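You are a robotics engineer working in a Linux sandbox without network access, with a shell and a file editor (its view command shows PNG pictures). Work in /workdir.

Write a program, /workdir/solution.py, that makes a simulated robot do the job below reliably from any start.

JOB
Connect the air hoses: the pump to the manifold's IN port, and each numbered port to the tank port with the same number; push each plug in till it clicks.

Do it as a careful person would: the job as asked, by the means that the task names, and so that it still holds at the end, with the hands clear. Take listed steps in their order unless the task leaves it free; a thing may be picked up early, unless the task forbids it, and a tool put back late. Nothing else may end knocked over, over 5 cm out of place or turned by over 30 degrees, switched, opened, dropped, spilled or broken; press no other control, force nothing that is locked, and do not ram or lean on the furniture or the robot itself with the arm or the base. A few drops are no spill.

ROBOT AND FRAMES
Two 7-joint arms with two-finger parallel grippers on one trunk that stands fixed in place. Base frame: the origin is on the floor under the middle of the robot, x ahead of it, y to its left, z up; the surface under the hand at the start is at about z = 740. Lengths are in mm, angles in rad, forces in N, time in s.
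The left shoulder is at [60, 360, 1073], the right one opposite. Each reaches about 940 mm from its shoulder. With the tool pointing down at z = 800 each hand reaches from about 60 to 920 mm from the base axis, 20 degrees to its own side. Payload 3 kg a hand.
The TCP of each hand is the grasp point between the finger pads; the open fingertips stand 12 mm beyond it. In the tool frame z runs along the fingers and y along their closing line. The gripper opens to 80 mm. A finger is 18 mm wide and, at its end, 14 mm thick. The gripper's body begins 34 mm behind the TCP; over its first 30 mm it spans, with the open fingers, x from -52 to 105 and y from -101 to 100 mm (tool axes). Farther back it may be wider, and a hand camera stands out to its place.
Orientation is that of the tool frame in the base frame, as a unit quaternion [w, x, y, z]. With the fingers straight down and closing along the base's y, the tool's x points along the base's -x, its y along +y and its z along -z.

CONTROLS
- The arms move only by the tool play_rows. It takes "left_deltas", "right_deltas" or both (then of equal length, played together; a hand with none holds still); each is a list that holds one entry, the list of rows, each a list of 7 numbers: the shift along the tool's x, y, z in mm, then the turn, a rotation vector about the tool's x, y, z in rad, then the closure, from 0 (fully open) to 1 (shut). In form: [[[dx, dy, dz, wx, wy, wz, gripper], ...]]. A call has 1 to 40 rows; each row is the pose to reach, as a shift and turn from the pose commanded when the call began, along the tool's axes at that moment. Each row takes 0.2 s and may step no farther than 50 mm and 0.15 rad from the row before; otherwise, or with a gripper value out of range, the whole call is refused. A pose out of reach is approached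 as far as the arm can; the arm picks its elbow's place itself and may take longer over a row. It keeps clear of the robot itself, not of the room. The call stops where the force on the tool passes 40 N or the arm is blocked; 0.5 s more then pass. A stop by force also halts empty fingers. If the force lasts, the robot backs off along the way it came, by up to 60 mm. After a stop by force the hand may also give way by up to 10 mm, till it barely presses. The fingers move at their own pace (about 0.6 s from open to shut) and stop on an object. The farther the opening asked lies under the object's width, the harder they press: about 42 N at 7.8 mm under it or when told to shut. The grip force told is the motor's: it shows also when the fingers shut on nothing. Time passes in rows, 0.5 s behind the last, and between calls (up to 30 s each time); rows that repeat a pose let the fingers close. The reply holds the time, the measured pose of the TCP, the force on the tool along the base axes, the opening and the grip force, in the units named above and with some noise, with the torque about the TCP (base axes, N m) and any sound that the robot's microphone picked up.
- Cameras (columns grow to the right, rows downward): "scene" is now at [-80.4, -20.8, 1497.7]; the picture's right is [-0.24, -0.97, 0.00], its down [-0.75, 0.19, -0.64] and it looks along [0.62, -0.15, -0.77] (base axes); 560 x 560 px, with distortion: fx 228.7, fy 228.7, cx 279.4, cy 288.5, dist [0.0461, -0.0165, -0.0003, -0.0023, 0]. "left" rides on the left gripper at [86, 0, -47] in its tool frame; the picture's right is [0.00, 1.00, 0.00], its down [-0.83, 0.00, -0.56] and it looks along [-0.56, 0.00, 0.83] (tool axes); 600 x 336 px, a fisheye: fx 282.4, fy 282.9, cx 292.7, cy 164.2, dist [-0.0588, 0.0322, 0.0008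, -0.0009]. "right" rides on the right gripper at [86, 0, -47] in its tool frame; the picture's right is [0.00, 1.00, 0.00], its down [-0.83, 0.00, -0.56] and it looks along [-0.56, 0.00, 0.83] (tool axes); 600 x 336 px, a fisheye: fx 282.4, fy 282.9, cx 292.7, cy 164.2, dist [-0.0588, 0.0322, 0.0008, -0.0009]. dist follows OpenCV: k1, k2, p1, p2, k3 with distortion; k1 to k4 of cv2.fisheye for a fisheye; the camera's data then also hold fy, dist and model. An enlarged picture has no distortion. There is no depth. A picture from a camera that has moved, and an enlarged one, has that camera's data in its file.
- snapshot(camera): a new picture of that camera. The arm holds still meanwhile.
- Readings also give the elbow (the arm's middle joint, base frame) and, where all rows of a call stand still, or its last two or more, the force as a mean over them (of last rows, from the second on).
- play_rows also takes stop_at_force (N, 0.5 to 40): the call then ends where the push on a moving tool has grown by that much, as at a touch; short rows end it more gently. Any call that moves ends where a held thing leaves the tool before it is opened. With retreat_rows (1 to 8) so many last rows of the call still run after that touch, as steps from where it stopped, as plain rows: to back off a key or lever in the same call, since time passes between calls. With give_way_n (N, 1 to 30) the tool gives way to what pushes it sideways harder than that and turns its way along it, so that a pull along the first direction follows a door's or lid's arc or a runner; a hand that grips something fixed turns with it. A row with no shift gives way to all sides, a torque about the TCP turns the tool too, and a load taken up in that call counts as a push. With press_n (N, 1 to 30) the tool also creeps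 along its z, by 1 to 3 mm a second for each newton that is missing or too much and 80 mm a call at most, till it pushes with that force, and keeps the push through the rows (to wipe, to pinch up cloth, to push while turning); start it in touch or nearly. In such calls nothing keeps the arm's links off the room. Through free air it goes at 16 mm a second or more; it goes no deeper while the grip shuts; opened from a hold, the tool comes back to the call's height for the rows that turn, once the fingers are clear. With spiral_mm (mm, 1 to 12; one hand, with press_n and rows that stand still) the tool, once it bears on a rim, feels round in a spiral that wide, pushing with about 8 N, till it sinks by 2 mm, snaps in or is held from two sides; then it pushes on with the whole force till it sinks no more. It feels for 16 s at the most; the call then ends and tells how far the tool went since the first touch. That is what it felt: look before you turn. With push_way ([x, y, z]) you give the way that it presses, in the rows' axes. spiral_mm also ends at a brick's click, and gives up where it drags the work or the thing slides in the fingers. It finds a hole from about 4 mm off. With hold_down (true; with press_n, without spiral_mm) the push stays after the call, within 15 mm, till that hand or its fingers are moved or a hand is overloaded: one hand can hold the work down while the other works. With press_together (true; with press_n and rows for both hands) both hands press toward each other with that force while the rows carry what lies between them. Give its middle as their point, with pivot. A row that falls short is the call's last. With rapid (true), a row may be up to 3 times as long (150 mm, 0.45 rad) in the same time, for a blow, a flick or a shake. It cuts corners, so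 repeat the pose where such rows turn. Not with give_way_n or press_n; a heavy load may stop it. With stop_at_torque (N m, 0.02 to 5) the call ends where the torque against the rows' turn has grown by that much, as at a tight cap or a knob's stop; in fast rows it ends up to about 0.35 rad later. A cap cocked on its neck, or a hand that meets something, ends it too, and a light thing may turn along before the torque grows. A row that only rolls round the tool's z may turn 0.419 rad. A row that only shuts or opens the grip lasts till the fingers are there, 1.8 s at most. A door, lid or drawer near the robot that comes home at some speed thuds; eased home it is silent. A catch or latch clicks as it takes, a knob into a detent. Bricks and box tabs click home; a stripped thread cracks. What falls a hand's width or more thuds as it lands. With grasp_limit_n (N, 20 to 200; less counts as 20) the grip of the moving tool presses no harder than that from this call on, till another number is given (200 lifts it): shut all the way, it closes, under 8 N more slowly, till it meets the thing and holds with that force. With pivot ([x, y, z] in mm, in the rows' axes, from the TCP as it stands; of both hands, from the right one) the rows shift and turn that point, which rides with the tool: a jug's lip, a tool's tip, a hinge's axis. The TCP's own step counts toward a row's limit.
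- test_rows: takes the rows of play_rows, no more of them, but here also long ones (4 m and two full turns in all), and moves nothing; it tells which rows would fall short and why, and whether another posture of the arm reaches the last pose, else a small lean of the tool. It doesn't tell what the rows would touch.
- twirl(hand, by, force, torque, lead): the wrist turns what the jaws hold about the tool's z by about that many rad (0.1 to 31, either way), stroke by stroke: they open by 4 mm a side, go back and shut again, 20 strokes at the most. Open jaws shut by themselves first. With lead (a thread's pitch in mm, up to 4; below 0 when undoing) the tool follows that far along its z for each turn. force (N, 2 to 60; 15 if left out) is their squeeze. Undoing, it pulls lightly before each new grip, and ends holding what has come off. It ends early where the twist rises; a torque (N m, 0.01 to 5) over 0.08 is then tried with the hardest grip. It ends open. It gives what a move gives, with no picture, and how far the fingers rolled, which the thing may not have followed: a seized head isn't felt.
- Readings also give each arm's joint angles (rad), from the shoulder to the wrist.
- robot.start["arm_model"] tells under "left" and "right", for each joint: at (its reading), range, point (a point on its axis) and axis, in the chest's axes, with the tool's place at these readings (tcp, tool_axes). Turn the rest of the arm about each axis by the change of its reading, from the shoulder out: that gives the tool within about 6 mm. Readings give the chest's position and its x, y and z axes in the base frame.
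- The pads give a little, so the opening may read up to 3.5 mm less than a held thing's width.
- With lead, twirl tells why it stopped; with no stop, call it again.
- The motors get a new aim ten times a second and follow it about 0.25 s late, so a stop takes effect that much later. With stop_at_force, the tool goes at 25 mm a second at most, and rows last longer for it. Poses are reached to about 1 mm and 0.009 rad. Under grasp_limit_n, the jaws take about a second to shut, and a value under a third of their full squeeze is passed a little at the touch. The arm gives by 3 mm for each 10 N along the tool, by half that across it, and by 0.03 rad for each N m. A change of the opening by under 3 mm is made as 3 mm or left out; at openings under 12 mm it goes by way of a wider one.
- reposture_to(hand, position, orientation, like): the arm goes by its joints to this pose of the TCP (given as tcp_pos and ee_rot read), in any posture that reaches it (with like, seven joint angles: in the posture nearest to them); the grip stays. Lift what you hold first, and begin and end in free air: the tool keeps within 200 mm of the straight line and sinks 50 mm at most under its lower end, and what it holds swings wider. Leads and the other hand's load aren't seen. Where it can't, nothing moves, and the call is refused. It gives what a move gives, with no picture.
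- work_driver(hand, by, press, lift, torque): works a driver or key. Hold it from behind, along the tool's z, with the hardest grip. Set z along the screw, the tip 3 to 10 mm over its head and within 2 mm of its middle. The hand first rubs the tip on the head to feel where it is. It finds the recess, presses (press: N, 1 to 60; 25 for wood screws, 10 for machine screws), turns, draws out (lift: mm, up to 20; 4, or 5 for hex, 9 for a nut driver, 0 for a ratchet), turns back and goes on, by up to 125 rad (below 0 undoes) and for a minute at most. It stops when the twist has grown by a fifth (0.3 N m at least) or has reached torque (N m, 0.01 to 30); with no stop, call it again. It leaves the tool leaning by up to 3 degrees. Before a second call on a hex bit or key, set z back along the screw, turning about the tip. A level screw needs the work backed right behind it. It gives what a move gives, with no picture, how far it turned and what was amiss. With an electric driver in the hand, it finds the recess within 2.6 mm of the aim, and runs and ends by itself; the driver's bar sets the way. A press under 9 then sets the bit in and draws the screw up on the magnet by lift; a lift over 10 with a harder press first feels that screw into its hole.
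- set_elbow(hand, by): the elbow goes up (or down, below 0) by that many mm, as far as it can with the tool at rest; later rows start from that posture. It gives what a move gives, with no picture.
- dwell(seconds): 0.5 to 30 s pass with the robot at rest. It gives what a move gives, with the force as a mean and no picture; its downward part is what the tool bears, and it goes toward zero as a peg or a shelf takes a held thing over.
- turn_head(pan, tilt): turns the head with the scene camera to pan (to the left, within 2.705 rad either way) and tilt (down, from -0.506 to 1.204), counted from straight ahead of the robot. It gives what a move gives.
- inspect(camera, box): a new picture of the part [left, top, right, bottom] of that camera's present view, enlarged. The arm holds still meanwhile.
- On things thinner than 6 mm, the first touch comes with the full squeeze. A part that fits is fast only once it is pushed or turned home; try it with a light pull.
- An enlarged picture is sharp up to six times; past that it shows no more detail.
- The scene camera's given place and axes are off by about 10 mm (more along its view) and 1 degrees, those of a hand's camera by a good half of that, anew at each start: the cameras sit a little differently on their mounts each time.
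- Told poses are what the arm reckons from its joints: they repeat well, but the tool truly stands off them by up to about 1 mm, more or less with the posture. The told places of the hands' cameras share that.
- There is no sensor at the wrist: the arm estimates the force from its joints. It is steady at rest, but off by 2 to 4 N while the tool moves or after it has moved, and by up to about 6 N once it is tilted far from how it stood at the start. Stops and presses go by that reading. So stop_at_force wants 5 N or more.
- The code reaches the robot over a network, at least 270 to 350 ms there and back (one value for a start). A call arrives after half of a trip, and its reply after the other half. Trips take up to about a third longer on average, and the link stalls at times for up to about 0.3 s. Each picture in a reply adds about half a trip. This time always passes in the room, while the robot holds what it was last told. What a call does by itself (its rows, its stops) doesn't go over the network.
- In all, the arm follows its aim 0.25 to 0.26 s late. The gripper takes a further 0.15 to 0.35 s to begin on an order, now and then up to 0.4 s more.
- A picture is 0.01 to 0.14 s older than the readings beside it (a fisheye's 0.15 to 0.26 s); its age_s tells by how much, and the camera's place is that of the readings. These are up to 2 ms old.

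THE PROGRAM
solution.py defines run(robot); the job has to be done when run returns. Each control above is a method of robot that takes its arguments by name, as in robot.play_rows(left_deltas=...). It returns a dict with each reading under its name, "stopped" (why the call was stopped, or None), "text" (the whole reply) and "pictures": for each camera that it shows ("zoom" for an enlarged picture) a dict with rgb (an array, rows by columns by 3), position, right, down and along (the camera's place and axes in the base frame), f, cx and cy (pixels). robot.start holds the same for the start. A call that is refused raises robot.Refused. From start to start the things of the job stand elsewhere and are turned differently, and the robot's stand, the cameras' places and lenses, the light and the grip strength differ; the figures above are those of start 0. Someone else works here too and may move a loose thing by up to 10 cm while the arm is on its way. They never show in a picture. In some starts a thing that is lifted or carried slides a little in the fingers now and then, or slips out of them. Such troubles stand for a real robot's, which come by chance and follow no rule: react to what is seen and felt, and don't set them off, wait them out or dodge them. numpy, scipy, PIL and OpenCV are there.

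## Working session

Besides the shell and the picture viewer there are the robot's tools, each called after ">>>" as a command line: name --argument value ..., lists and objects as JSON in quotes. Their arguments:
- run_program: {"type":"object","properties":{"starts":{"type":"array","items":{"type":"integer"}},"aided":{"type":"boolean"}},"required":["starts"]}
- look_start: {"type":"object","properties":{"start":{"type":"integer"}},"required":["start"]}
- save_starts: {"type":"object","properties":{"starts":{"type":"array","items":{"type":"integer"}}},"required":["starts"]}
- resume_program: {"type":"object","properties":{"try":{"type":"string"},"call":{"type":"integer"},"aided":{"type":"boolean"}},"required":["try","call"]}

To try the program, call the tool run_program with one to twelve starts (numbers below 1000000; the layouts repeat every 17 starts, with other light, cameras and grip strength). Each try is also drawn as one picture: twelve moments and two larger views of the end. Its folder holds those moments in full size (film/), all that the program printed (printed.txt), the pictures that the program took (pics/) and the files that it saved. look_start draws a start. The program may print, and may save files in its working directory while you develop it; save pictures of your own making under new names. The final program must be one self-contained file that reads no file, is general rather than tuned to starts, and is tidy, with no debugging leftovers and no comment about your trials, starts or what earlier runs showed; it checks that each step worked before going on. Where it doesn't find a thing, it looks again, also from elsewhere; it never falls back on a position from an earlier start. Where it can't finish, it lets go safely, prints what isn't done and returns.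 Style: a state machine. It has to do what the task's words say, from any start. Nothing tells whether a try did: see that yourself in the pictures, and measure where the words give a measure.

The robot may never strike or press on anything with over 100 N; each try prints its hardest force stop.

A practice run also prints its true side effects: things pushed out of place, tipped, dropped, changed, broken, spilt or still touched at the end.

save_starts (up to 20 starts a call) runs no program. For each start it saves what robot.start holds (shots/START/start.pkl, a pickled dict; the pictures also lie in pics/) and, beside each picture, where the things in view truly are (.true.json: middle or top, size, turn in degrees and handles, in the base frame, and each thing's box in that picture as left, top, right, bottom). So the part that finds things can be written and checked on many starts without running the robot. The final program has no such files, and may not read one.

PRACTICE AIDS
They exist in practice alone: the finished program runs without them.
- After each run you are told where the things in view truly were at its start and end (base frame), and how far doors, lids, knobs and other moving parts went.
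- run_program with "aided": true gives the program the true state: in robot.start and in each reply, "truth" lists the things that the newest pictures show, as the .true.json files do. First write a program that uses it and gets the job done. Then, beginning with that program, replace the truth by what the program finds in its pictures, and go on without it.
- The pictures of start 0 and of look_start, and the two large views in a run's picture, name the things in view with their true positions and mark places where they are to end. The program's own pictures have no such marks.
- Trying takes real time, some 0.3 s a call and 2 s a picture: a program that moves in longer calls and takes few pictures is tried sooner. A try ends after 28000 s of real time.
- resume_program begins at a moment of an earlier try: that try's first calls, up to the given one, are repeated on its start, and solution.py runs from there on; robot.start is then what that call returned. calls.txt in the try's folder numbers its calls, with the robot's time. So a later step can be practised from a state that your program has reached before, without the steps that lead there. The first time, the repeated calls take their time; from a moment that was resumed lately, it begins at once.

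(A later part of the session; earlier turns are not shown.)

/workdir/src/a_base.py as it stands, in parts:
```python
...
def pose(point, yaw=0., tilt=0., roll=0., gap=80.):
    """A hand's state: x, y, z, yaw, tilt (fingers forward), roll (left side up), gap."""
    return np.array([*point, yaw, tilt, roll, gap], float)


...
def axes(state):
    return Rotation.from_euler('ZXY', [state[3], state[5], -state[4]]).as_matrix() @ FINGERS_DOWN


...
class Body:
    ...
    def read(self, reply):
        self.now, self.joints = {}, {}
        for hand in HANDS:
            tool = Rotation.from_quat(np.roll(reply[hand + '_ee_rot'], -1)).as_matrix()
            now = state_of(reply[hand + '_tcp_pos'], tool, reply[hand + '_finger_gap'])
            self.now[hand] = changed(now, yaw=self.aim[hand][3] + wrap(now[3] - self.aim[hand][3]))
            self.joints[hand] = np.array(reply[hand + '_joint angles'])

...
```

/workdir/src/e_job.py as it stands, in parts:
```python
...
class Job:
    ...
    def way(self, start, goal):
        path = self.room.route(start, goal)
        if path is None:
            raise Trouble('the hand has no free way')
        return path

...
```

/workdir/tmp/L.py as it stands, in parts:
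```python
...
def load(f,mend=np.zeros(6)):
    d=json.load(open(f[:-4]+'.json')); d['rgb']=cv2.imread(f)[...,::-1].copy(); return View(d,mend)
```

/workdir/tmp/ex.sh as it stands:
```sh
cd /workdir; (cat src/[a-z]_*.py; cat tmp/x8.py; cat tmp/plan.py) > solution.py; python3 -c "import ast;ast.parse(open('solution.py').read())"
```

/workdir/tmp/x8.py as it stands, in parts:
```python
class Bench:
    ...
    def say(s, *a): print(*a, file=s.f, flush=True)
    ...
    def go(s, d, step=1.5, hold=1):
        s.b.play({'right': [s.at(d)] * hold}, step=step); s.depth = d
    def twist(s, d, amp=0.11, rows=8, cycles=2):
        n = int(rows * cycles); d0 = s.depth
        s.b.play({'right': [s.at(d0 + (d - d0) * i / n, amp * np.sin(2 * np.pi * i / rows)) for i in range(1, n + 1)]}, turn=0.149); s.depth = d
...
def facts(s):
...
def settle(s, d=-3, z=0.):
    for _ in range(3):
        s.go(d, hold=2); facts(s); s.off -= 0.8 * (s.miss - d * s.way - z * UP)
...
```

```bash
cd /workdir; for s in 34 39; do echo == $s; python3 - <<EOF
L=open('runs/044_start$s/log.txt').read().splitlines()
i=0
while i<len(L):
    if L[i].startswith('>> push'):
        h=L[i]; j=i+1
        while j<len(L) and L[j].startswith('      '): j+=1
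        rows=L[i+1:j]
        print('PRE', L[i-2][5:100]); print(h[8:120]); 
        for r in rows[:2]+rows[-1:]: print('        ', r[5:110])
        print('      n', len(rows), L[j][:50] if L[j].startswith('!!') or 'STOP' in L[j] else '')
        i=j
    else: i+=1
EOF
done 2>&1 | head -130
```

```text
== 34
PRE  7.5 [ 5.5  0.1 -1.3] [-5.4  0.5 -0.9] [[773.0, -223.0, -89.0]] [93] [-0.1 -0.2] 
109 206.5 manifold -44.0 0.3 5.49 [ 0.2  0.4 -1.5] [-0.3  1.3  1.4] 11.5
          7.69 [ 5.6  0.3 -0.4] [-4.2 -2.2  3.4] [[773.0, -223.0, -89.0]] [94] [-0.1  0.2] 
          9.72 [ 6.5  0.2 -0.5] [-11.4   0.1   1.7] [[774.0, -223.0, -89.0]] [94] [-0.1  0.2] 
          17.24 [14.3 -0.3 -0.7] [-9.4 -0.7  6. ] [[777.0, -223.0, -88.0]] [95] [-0.   0.2] heard: snap
      n 8 
PRE  7.5 [ 4.9  0.4 -0.3] [-5.4  1.2 -1.5] [[781.0, 100.0, -90.0]] [90] [0.  0.4] 
154 295.6 left tank 42.0 0.58 5.02 [ 0.1 -0.1 -2.2] [2.1 1.  1.6] 11.7
          7.22 [6.2 1.6 0.9] [0.  3.3 5.2] [[782.0, 101.0, -91.0]] [90] [0.  0.4] 
          9.37 [7.7 3.  0.5] [-1.2  4.7  3.6] [[783.0, 101.0, -92.0]] [90] [0.  0.4] 
          10.98 [8.2 3.1 0.6] [-3.7  3.1  3.3] [[783.0, 101.0, -92.0]] [90] [0.  0.4] 
      n 3    STOP 158 stopped in row 14 (right hand): the fo
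PRE  7.5 [5.3 0.6 0.5] [-3.5  1.3 -0.1] [[779.0, 100.0, -89.0]] [89] [0.  0.4] 
204 404.4 left tank 42.0 0.58 5.42 [ 0.2  1.1 -1.8] [-0.1 -1.  -0.1] 11.8
          7.62 [6.6 2.7 0. ] [-1.7  0.3  2.9] [[780.0, 101.0, -90.0]] [91] [0.  0.4] 
          9.67 [8.5 3.8 0.4] [-1.2  3.8  0.1] [[781.0, 102.0, -91.0]] [91] [0.  0.4] 
          20.8 [17.8  5.5  0.7] [-6.2  6.6  2.9] [[784.0, 102.0, -93.0]] [90] [0.1 0.4] heard: snap
      n 11 
PRE  7.5 [ 4.5 -0.5 -0.8] [-5.5 -1.6 -1.4] [[785.0, -450.0, -90.0]] [91] [-0.1 -0.2] 
278 557.5 right tank -42.0 0.58 4.65 [ 0.1 -0.1 -2. ] [-0.5  1.1  0.6] 11.8
          6.85 [ 4.5  0.2 -0.8] [-7.4  2.5  1.6] [[785.0, -451.0, -90.0]] [92] [-0.1 -0.2] 
          9.05 [ 6.  -0.  -0.8] [-7.3  1.   2.5] [[786.0, -451.0, -89.0]] [92] [-0.1 -0.2] 
          12.0 [ 9.5 -0.1 -0.7] [-7.8 -0.1  2.4] [[786.0, -451.0, -89.0]] [92] [-0.1 -0.2] heard: snap
      n 4 
PRE  7.5 [ 4.5 -0.2 -1.4] [-7.7 -4.2  0.7] [[779.0, -224.0, -89.0]] [92] [ 0.1 -0.2] 
316 629.4 manifold 0.0 0.1 4.63 [-0.2  0.6 -1.2] [0.1 0.3 1.1] 11.4
          6.83 [ 4.7  0.7 -0.6] [-5.4 -2.9  3.4] [[779.0, -224.0, -89.0]] [94] [0.1 0.5] 
          9.03 [ 5.6  0.8 -1.1] [-11.7  -3.1   3.7] [[779.0, -223.0, -89.0]] [95] [0.1 0.5] 
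          14.39 [11.2  0.9 -1. ] [-8.9  0.5  4.6] [[780.0, -223.0, -89.0]] [95] [0.1 0.5] heard: snap
      n 6 
PRE  7.5 [ 4.5  0.2 -0.6] [-7.1 -0.8  0.8] [] [91] [-0.  -0.2] 
354 706.5 manifold 44.0 0.1 4.52 [ 0.1  0.5 -1.2] [1.  1.3 1.7] 11.5
          6.72 [4.8 0.7 0.1] [-8.2 -1.   4.7] [] [91] [-0.   0.5] 
          8.92 [ 6.3  0.7 -0.5] [-7.2 -3.1  2.4] [] [92] [-0.   0.6] 
          13.13 [10.3  1.1 -1.2] [-9.3  0.7  2.5] [] [94] [-0.   0.6] heard: snap
      n 5 
PRE  7.5 [ 5.2 -0.2 -0.9] [-8.4 -0.2 -1.5] [[786.0, 102.0, -92.0]] [91] [0.1 0.3] 
396 783.0 left tank -42.0 0.58 5.29 [-0.   0.6 -1. ] [ 0.3  0.8 -0.1] 11.8
          7.49 [ 5.6  0.  -0. ] [-5.5 -1.3 -0.3] [[786.0, 102.0, -92.0]] [91] [0.1 0.2] 
          9.57 [ 6.2  0.3 -0.2] [-7.6 -0.6  0. ] [[786.0, 102.0, -92.0]] [91] [0.1 0.2] 
          12.33 [9.4 0.  0.1] [-8.4 -2.8  1.5] [[787.0, 103.0, -92.0]] [91] [0.1 0.3] heard: snap
      n 4 
PRE  7.5 [ 4.9 -0.1 -1.1] [-4.5 -2.2 -1.3] [[788.0, -450.0, -89.0]] [91] [-0.1 -0.2] 
433 853.8 right tank 42.0 0.58 5.07 [-0.1  0.8 -1.5] [1.3 1.2 0.2] 11.7
          7.27 [ 5.3  0.7 -0.3] [-5.9  0.7  2. ] [[788.0, -450.0, -89.0]] [91] [-0.1 -0.3] 
          9.4 [ 6.4  0.6 -0.4] [-7.2  0.8  4.4] [[788.0, -450.0, -89.0]] [92] [-0.1 -0.3] 
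          13.4 [10.9  0.7 -0.7] [-7.7 -1.   3.6] [[788.0, -450.0, -90.0]] [92] [-0.1 -0.2] heard: snap
      n 5 
PRE  7.5 [ 4.9  0.3 -0.9] [-7.2  1.1  0.2] [[784.0, -223.0, -89.0]] [90] [ 0.1 -0.2] 
472 930.1 manifold -88.0 0.58 4.9 [ 0.4  0.2 -1.3] [ 1.8 -1.3 -0.7] 11.8
          7.1 [ 5.4  0.3 -0.5] [-6.1 -1.5  1.6] [[784.0, -223.0, -89.0]] [91] [ 0.1 -0.2] 
          9.28 [ 6.5  0.3 -1.1] [-6.5  0.   1.9] [[784.0, -223.0, -89.0]] [92] [ 0.1 -0.2] 
          13.33 [11.8  0.5 -0.8] [-3.9  0.  -0.4] [[785.0, -223.0, -89.0]] [93] [ 0.1 -0.2] heard: snap
      n 5 
PRE  7.5 [ 4.9  0.2 -1.2] [-5.8 -0.9 -0.6] [] [90] [-0.1 -0.1] 
510 1006.7 manifold 88.0 0.1 5.05 [ 0.3  0.4 -0.9] [ 1.1 -0.3 -0.2] 11.5
          7.25 [ 5.4  0.8 -0.1] [-6.7 -2.3  1.8] [] [92] [0.  0.6] 
          9.38 [ 6.4  0.9 -0.5] [-7.7 -2.6  2.3] [] [92] [0.  0.6] 
          13.39 [11.5  1.2 -1.1] [-5.6 -1.1  0. ] [] [94] [0.  0.6] heard: snap
      n 5 
PRE  7.5 [ 4.7  0.2 -0.8] [-7.5 -1.1 -0.9] [[787.0, -43.0, -90.0]] [90] [0.1 0. ] 
548 1082.0 pump 0.0 0.3 4.85 [ 0.1  1.3 -1.8] [2.4 1.3 1.7] 11.5
          7.05 [ 5.3  1.1 -0.6] [-4.7  0.2  1.5] [[787.0, -43.0, -90.0]] [92] [0.1 0.4] 
          9.23 [ 6.8  1.9 -0.8] [-10.2  -1.2   2.6] [[788.0, -42.0, -91.0]] [92] [0.1 0.4] 
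          13.31 [11.2  1.9 -1.1] [-7.2  0.6  1. ] [[789.0, -42.0, -91.0]] [92] [0.1 0.4] heard: snap
      n 5 
== 39
PRE  7.5 [ 5.4 -0.2 -1.4] [-6.1 -1.9  2. ] [[762.0, -226.0, -91.0]] [93] [-0.1 -0.2] 
113 214.6 manifold -44.0 0.3 5.51 [ 0.  -0.3 -1. ] [0.7 0.6 0. ] 11.8
          7.71 [5.9 0.2 0. ] [-8.2 -1.   2.9] [[762.0, -226.0, -91.0]] [95] [-0.1  0.2] 
          9.73 [ 7.3  0.2 -0.2] [-10.7  -0.9   2.5] [[762.0, -226.0, -91.0]] [96] [-0.1  0.2] 
          26.85 [24.1 -2.4 -2.8] [-7.7 -2.3  1.8] [[774.0, -227.0, -87.0]] [101] [0.  0.2] 
      n 16 !! Trouble('the plug did not click') [ 718.7 -271.
PRE  7.5 [ 5.4 -0.3 -0.2] [-3.2  1.1 -1.7] [[774.0, -226.0, -87.0]] [89] [-0.1 -0.2] 
179 394.0 manifold -44.0 0.58 5.38 [-0.2 -0.4 -0.9] [-1.2 -0.3 -1.4] 11.8
          7.58 [ 5.6  0.8 -0.1] [-4.8  1.7  1.8] [[774.0, -226.0, -87.0]] [92] [-0.1 -0.2] 
          9.64 [ 6.6  0.7 -0.6] [-9.8 -0.5  3.1] [[775.0, -227.0, -87.0]] [93] [-0.  -0.2] 
          18.38 [14.9  0.  -0.9] [-12.3  -1.3   3.5] [[778.0, -227.0, -86.0]] [95] [ 0.  -0.2] heard: snap
      n 9 
PRE  7.5 [ 5.6  0.7 -0.5] [-5.3 -0.9 -1.4] [[778.0, 97.0, -91.0]] [91] [0.  0.4] 
224 488.0 left tank 42.0 0.58 5.55 [ 0.1  1.7 -1.2] [-1.  -1.1 -0.8] 11.8
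          7.75 [7.2 3.  1.2] [-3.   0.   2.9] [[779.0, 98.0, -92.0]] [91] [0.  0.4] 
          9.76 [8.3 4.  1.9] [-1.7  1.5  3.6] [[780.0, 99.0, -93.0]] [90] [0.  0.4] 
          14.87 [12.5  5.7  2.5] [-5.4  3.8  4.4] [[782.0, 100.0, -95.0]] [89] [0.1 0.4] 
      n 6    STOP 231 stopped in row 14 (right hand): the fo
PRE  7.5 [4.9 0.3 0.7] [-7.3  1.7 -1.5] [[781.0, 98.0, -93.0]] [89] [0.  0.5] 
277 614.0 left tank 42.0 0.58 5.0 [-0.   1.2 -0.8] [-0.4  0.5 -1.6] 11.8
          7.2 [7.  2.2 0.5] [-0.2  2.6  0.6] [[782.0, 99.0, -94.0]] [91] [0.  0.5] 
          9.35 [8.  2.8 0.5] [-2.8  3.9  0.2] [[782.0, 99.0, -94.0]] [91] [0.  0.5] 
          16.97 [14.4  3.2  0.3] [-5.9  2.6  0.1] [[784.0, 99.0, -96.0]] [91] [0.  0.5] heard: snap
      n 8 
PRE  7.5 [ 5.1 -0.4 -0.3] [-8.  -1.2  0.8] [[771.0, -454.0, -91.0]] [89] [-0.1 -0.2] 
322 708.3 right tank -42.0 0.58 5.16 [-0.1  0.7 -0.9] [-3.  -2.3 -0.9] 11.8
          7.36 [ 5.3  0.5 -0.1] [-7.6 -2.3  0.5] [[771.0, -454.0, -91.0]] [90] [-0.1 -0.3] 
          9.47 [ 6.4  0.6 -0.5] [-12.3  -0.8   2.6] [[772.0, -454.0, -91.0]] [90] [-0.1 -0.2] 
          13.45 [10.8 -0.  -1.2] [-10.7  -1.5  -0.8] [[773.0, -454.0, -90.0]] [92] [-0.2 -0.2] heard: snap
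      n 5 
PRE  7.5 [ 5.7  0.5 -0.5] [-5.9  0.4 -2.2] [[780.0, -227.0, -86.0]] [92] [ 0.1 -0.2] 
362 786.7 manifold 0.0 0.1 5.78 [ 0.2  1.1 -1.1] [ 0.2 -1.1 -0.7] 11.5
          7.98 [ 6.6  1.5 -0.3] [-4.7 -2.2  1.4] [[780.0, -227.0, -86.0]] [93] [0.1 0.5] 
          9.94 [ 7.6  1.6 -0.7] [-9.4 -1.8  3.1] [[780.0, -227.0, -86.0]] [94] [0.1 0.5] 
          18.6 [15.7  2.2 -1.4] [-7.1 -1.1  2.3] [[782.0, -226.0, -86.0]] [94] [0.1 0.6] heard: snap
      n 9 
PRE  7.5 [ 6.1  0.3 -0.2] [-7.8  1.4 -0.1] [] [90] [-0.1 -0.2] 
407 882.9 manifold 44.0 0.1 6.19 [ 0.   0.4 -1. ] [ 1.4  0.3 -1.6] 11.5
          8.39 [ 6.9  1.1 -0.6] [-4.4  0.   1.3] [[783.0, -226.0, -86.0]] [91] [-0.   0.5] 
          10.25 [ 8.   1.1 -0.7] [-7.8  0.   3.5] [[783.0, -226.0, -86.0]] [91] [-0.   0.6] 
          15.23 [12.9  1.5 -1.4] [-7.7 -2.4 -0.3] [[784.0, -226.0, -86.0]] [93] [-0.   0.6] heard: snap
      n 6 
PRE  7.5 [ 5.2 -0.8 -0.1] [-8.8 -1.8 -2.4] [[786.0, 99.0, -95.0]] [90] [0.1 0.3] 
449 965.4 left tank -42.0 0.58 5.34 [-0.6 -0.5 -1.8] [ 0.  -1.4 -1.3] 11.8
          7.54 [ 5.  -0.5 -1.3] [-2.3 -0.3  0.8] [[786.0, 99.0, -95.0]] [93] [0.1 0.3] 
          9.61 [ 5.8 -0.5 -1.4] [-7.7 -3.2  0.8] [[786.0, 99.0, -95.0]] [93] [0.1 0.3] 
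          15.95 [12.  -2.  -1.8] [-9.2 -3.9  3.8] [[788.0, 99.0, -94.0]] [95] [0.1 0.3] heard: snap
      n 7 
PRE  7.5 [ 5.3 -0.1 -1.5] [-6.6 -0.9 -1.3] [[775.0, -453.0, -90.0]] [92] [-0.1 -0.3] 
493 1055.2 right tank 42.0 0.58 5.43 [-0.6  0.8 -1.6] [ 1.8  0.  -0.1] 11.8
          7.63 [ 4.9  0.8 -0.9] [-6.   0.4  2.6] [[775.0, -453.0, -90.0]] [94] [-0.1 -0.3] 
          9.67 [ 5.5  0.7 -1.4] [-11.1   0.3   1.7] [[775.0, -453.0, -90.0]] [95] [-0.1 -0.3] 
          26.8 [23.1  3.9 -3.7] [-7.4  3.6  0. ] [[787.0, -454.0, -96.0]] [100] [-0.2 -0.2] 
      n 16 !! Trouble('the plug did not click') [ 721.7 -408.
PRE  7.5 [ 5.2 -0.8 -0.9] [-4.7 -1.5 -1.4] [[786.0, -456.0, -95.0]] [91] [-0.1 -0.2] 
558 1233.7 right tank 42.0 0.58 5.41 [-0.1  0.4 -1.8] [ 1.  -2.3 -0.6] 11.8
          7.61 [ 5.7 -0.1 -2. ] [-5.6 -0.5 -1.2] [[786.0, -456.0, -95.0]] [94] [-0.1 -0.3] 
          9.66 [ 6.6 -0.3 -2.2] [-8.   0.4  3.2] [[786.0, -456.0, -95.0]] [95] [-0.1 -0.3] 
          26.79 [23.3  2.5 -3.8] [-11.    3.6   0. ] [[797.0, -457.0, -101.0]] [98] [-0.1 -0.2] 
      n 16 !! Trouble('the plug did not click') [ 737.  -406.
PRE  7.5 [ 4.7 -0.9 -1.9] [-6.2  1.4 -1.7] [[797.0, -460.0, -99.0]] [93] [-0.1 -0.2] 
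632 1434.1 right tank 42.0 0.58 4.8 [-0.4  0.4 -1. ] [-0.5  0.  -1.3] 11.8
```

```bash
cd /workdir; cat >> tmp/x8.py <<'EOF'
def tip(s, by):
    a = axes(pose((0, 0, 0), s.yaw, s.tilt)); g = s.nose - 28 * s.way @ a
    s.tilt -= by; s.nose = g + 28 * s.way @ axes(pose((0, 0, 0), s.yaw, s.tilt))
def trial3(s, name, feed, rate, most=5, zgain=0.7, stop=6.7, z=0., pre=0.):
    settle(s, z=0.3); rel, d0, tilt = facts(s); z0 = s.off[2]
    s.go(4); s.twist(6, cycles=1); out = []
    tip(s, pre); s.off[2] -= 25 * pre
    for k in range(16):
        tip(s, rate); s.twist(s.depth + feed, cycles=1); rel, d, tilt = facts(s); s.off[2] -= zgain * (s.miss[2] - z); F = s.r['right_wrist_force']
        out.append('%.0f/%.0f(%d,z%.1f,o%.1f,l%.1f,F%.0f,%.0f)' % (rel, (d - d0) @ s.way[:2], tilt - 90, s.miss[2], s.off[2] - z0, s.depth + s.off[0] - s.miss[0], -F[0], F[2]))
        if 'snap' in s.b.heard or rel >= stop or (d - d0) @ s.way[:2] >= most: break
    s.say(name, ' '.join(out), round(s.tilt, 2), s.b.heard)
    if 'snap' in s.b.heard: raise SystemExit
    for k in range(10):
        if facts(s)[0] < -1: break
        s.twist(s.depth - 3, cycles=1); facts(s); s.off[2] -= zgain * s.miss[2]
    rel, d, tilt = facts(s); shift = np.r_[d - d0, 0]; s.say('   out', rel, shift, tilt)
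    s.port = s.port + shift; s.depth -= shift @ s.way
EOF
cat > tmp/plan.py <<'EOF'
NOSE_T = (32.2, 0, -9.2)
def plan(s):
    trial3(s, 'rate .02', 1.0, 0.02)
    trial3(s, 'rate .01 pre .04', 0.8, 0.01, pre=0.04)
    trial3(s, 'rate .0', 0.8, 0.0, stop=20)
EOF
bash tmp/ex.sh
```

```text
(no output)
```

>>> resume_program --try "038_start38" --call 545 --aided true

```text
start 38: the program ran to its end; ended at 1437 s after 62 calls; force stops 0; side effects: air hose a is still touched; picture: runs/046_start38/film.png
truly, at the start (base frame, mm): green air hose middle [688.0, -142.0, 748.0]; hose plug middle [684.0, 128.0, 751.0], turned -163.0 degrees; hose plug middle [691.0, -411.0, 752.0], turned -32.0 degrees; green air hose middle [651.0, -242.0, 748.0]; hose plug middle [647.0, 27.0, 751.0], turned -163.0 degrees; hose plug middle [655.0, -511.0, 752.0], turned -32.0 degrees; green air hose middle [612.0, -143.0, 748.0]; hose plug middle [608.0, 127.0, 751.0], turned -163.0 degrees; hose plug middle [615.0, -412.0, 751.0], turned -8.0 degrees; green air hose middle [575.0, -243.0, 748.0]; hose plug middle [571.0, 26.0, 751.0], turned -156.0 degrees; hose plug middle [579.0, -512.0, 751.0], turned -9.0 degrees; green air hose middle [536.0, -144.0, 748.0]; hose plug middle [532.0, 126.0, 751.0], turned -154.0 degrees; hose plug middle [539.0, -413.0, 751.0], turned -9.0 degrees; blue and yellow twin tank middle [787.0, -465.0, 822.0], turned -89.0 degrees
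truly, at the end (base frame, mm): green air hose middle [653.0, -81.0, 763.0]; hose plug middle [732.0, 124.0, 787.0], turned -82.0 degrees; hose plug middle [756.0, -282.0, 787.0], turned -102.0 degrees; green air hose middle [624.0, -374.0, 764.0]; hose plug middle [758.0, -240.0, 786.0], turned 79.0 degrees; green air hose middle [617.0, -80.0, 763.0]; hose plug middle [733.0, 41.0, 786.0], turned 47.0 degrees; hose plug middle [761.0, -195.0, 786.0], turned 102.0 degrees; green air hose middle [610.0, -377.0, 764.0]; hose plug middle [753.0, -327.0, 786.0], turned -81.0 degrees; green air hose middle [607.0, -123.0, 766.0]; hose plug middle [720.0, -62.0, 789.0], turned 96.0 degrees; hose plug middle [764.0, -152.0, 787.0], turned 97.0 degrees; air pump middle [786.0, -60.0, 779.0], turned -87.0 degrees; grey rubber mat middle [684.0, -192.0, 742.0], turned -89.0 degrees; green and red twin tank middle [790.0, 84.0, 822.0], turned -89.0 degrees
```

```bash
cd /workdir; cut -c1-620 runs/046_start38/log.txt | head -40
```

```text
begin -3 [-3. -0.  0.] F [ 1.4  0.6 -0.4] [790, -59, -88] [722, -61, 788, 91] [ 0. -0.] 
rate .02 4/0(-1,z0.1,o-0.1,l2.5,F4,-1) 4/1(-1,z-0.3,o0.1,l2.7,F5,1) 4/2(-1,z-0.0,o0.1,l2.2,F4,-1) 5/2(-1,z-0.1,o0.2,l2.2,F5,-1) 5/3(-2,z0.3,o0.0,l2.2,F7,0) 6/3(-2,z0.1,o-0.1,l2.6,F6,0) 6/4(-2,z0.1,o-0.1,l2.3,F6,1) 6/5(-2,z0.3,o-0.3,l2.3,F5,3) 6/5(-3,z0.7,o-0.8,l2.5,F9,2) 7/5(-2,z0.1,o-0.8,l2.6,F6,2) 0.38 
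   out -1.9605147847993862 [ 0. -1.  0.] 90
rate .01 pre .04 4/0(-3,z0.9,o-1.6,l1.4,F4,-1) 5/0(-2,z0.6,o-2.1,l1.4,F7,5) 4/1(-2,z0.3,o-2.3,l1.7,F11,5) 5/1(-1,z0.2,o-2.4,l2.0,F7,3) 5/1(-1,z-0.3,o-2.2,l2.3,F10,5) 6/1(-1,z-0.3,o-2.0,l2.1,F8,4) 7/1(-1,z-0.3,o-1.8,l2.0,F7,4) 0.27 
   out -2.012850741042328 [-3.  0.  0.] 89
rate .0 4/0(-1,z-0.4,o0.2,l1.4,F7,-3) 4/0(-1,z-0.2,o0.4,l1.9,F6,-1) 5/0(-1,z-0.1,o0.4,l2.3,F4,-0) 4/1(-1,z-0.1,o0.5,l2.4,F6,-3) 4/2(-1,z0.1,o0.5,l2.2,F5,-0) 5/2(-1,z-0.0,o0.5,l1.8,F5,-2) 5/4(-1,z0.1,o0.4,l1.8,F6,-0) 5/4(-1,z0.0,o0.4,l2.3,F5,-0) 5/5(-1,z-0.3,o0.6,l1.6,F6,0) 5/6(-1,z-0.3,o0.8,l2.1,F5,-1) 0.27 
   out -1.0142212062877576 [-1.  0.  0.] 89
```

```bash
cd /workdir; ls runs/046_start38 runs/046_start38/film runs/038_start38/film; python3 -c "
import json
for t in json.load(open('shots/0/pics/000_scene.true.json')) if False else []: pass
"; ls shots/0 shots/0/pics | head -20
```

```text
runs/038_start38/film:
00_0s.png
01_48s.png
02_116s.png
03_170s.png
04_267s.png
05_418s.png
06_646s.png
07_843s.png
08_1045s.png
09_1223s.png
10_1507s.png
11_1772s.png

runs/046_start38:
calls.txt
film
film.png
log.txt
pics
printed.txt
solution.py

runs/046_start38/film:
00_1300s.png
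01_1300s.png
02_1300s.png
03_1369s.png
04_1369s.png
05_1369s.png
06_1369s.png
07_1369s.png
08_1369s.png
09_1437s.png
10_1437s.png
11_1437s.png
shots/0:
pics
start.pkl

shots/0/pics:
000_left.json
000_left.png
000_left.true.json
000_right.json
000_right.png
000_right.true.json
000_scene.json
000_scene.png
000_scene.true.json
```

View /workdir/runs/046_start38/film.png

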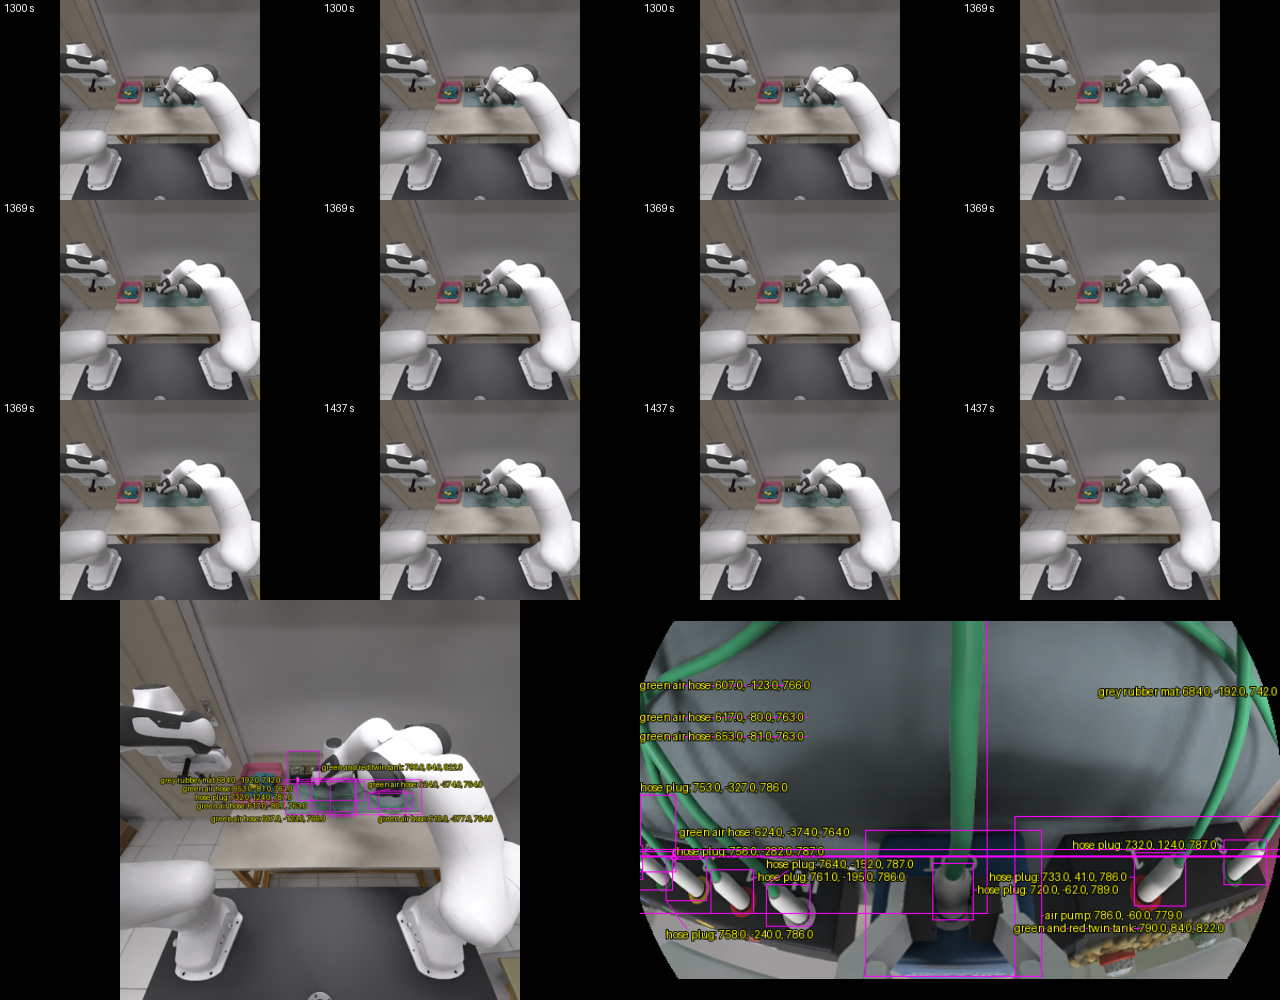

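```bash
cd /workdir; ls runs/038_start38/pics | head -30; python3 - <<'EOF'
from PIL import Image
import glob
f=sorted(glob.glob('runs/038_start38/pics/*zoom*.png'))
ims=[Image.open(x).convert('RGB').resize((520,520)) for x in (f[0],f[2],f[6],f[7],f[8],f[9])]
o=Image.new('RGB',(1560,1040))
for i,m in enumerate(ims): o.paste(m,(i%3*520,i//3*520))
o.save('tmp/v.png')
EOF
```

```text
000_left.json
000_left.png
000_right.json
000_right.png
000_scene.json
000_scene.png
003_scene.json
003_scene.png
004_zoom.json
004_zoom.png
005_zoom.json
005_zoom.png
006_zoom.json
006_zoom.png
010_zoom.json
010_zoom.png
014_zoom.json
014_zoom.png
017_zoom.json
017_zoom.png
021_zoom.json
021_zoom.png
025_zoom.json
025_zoom.png
029_zoom.json
029_zoom.png
033_zoom.json
033_zoom.png
037_zoom.json
037_zoom.png
```

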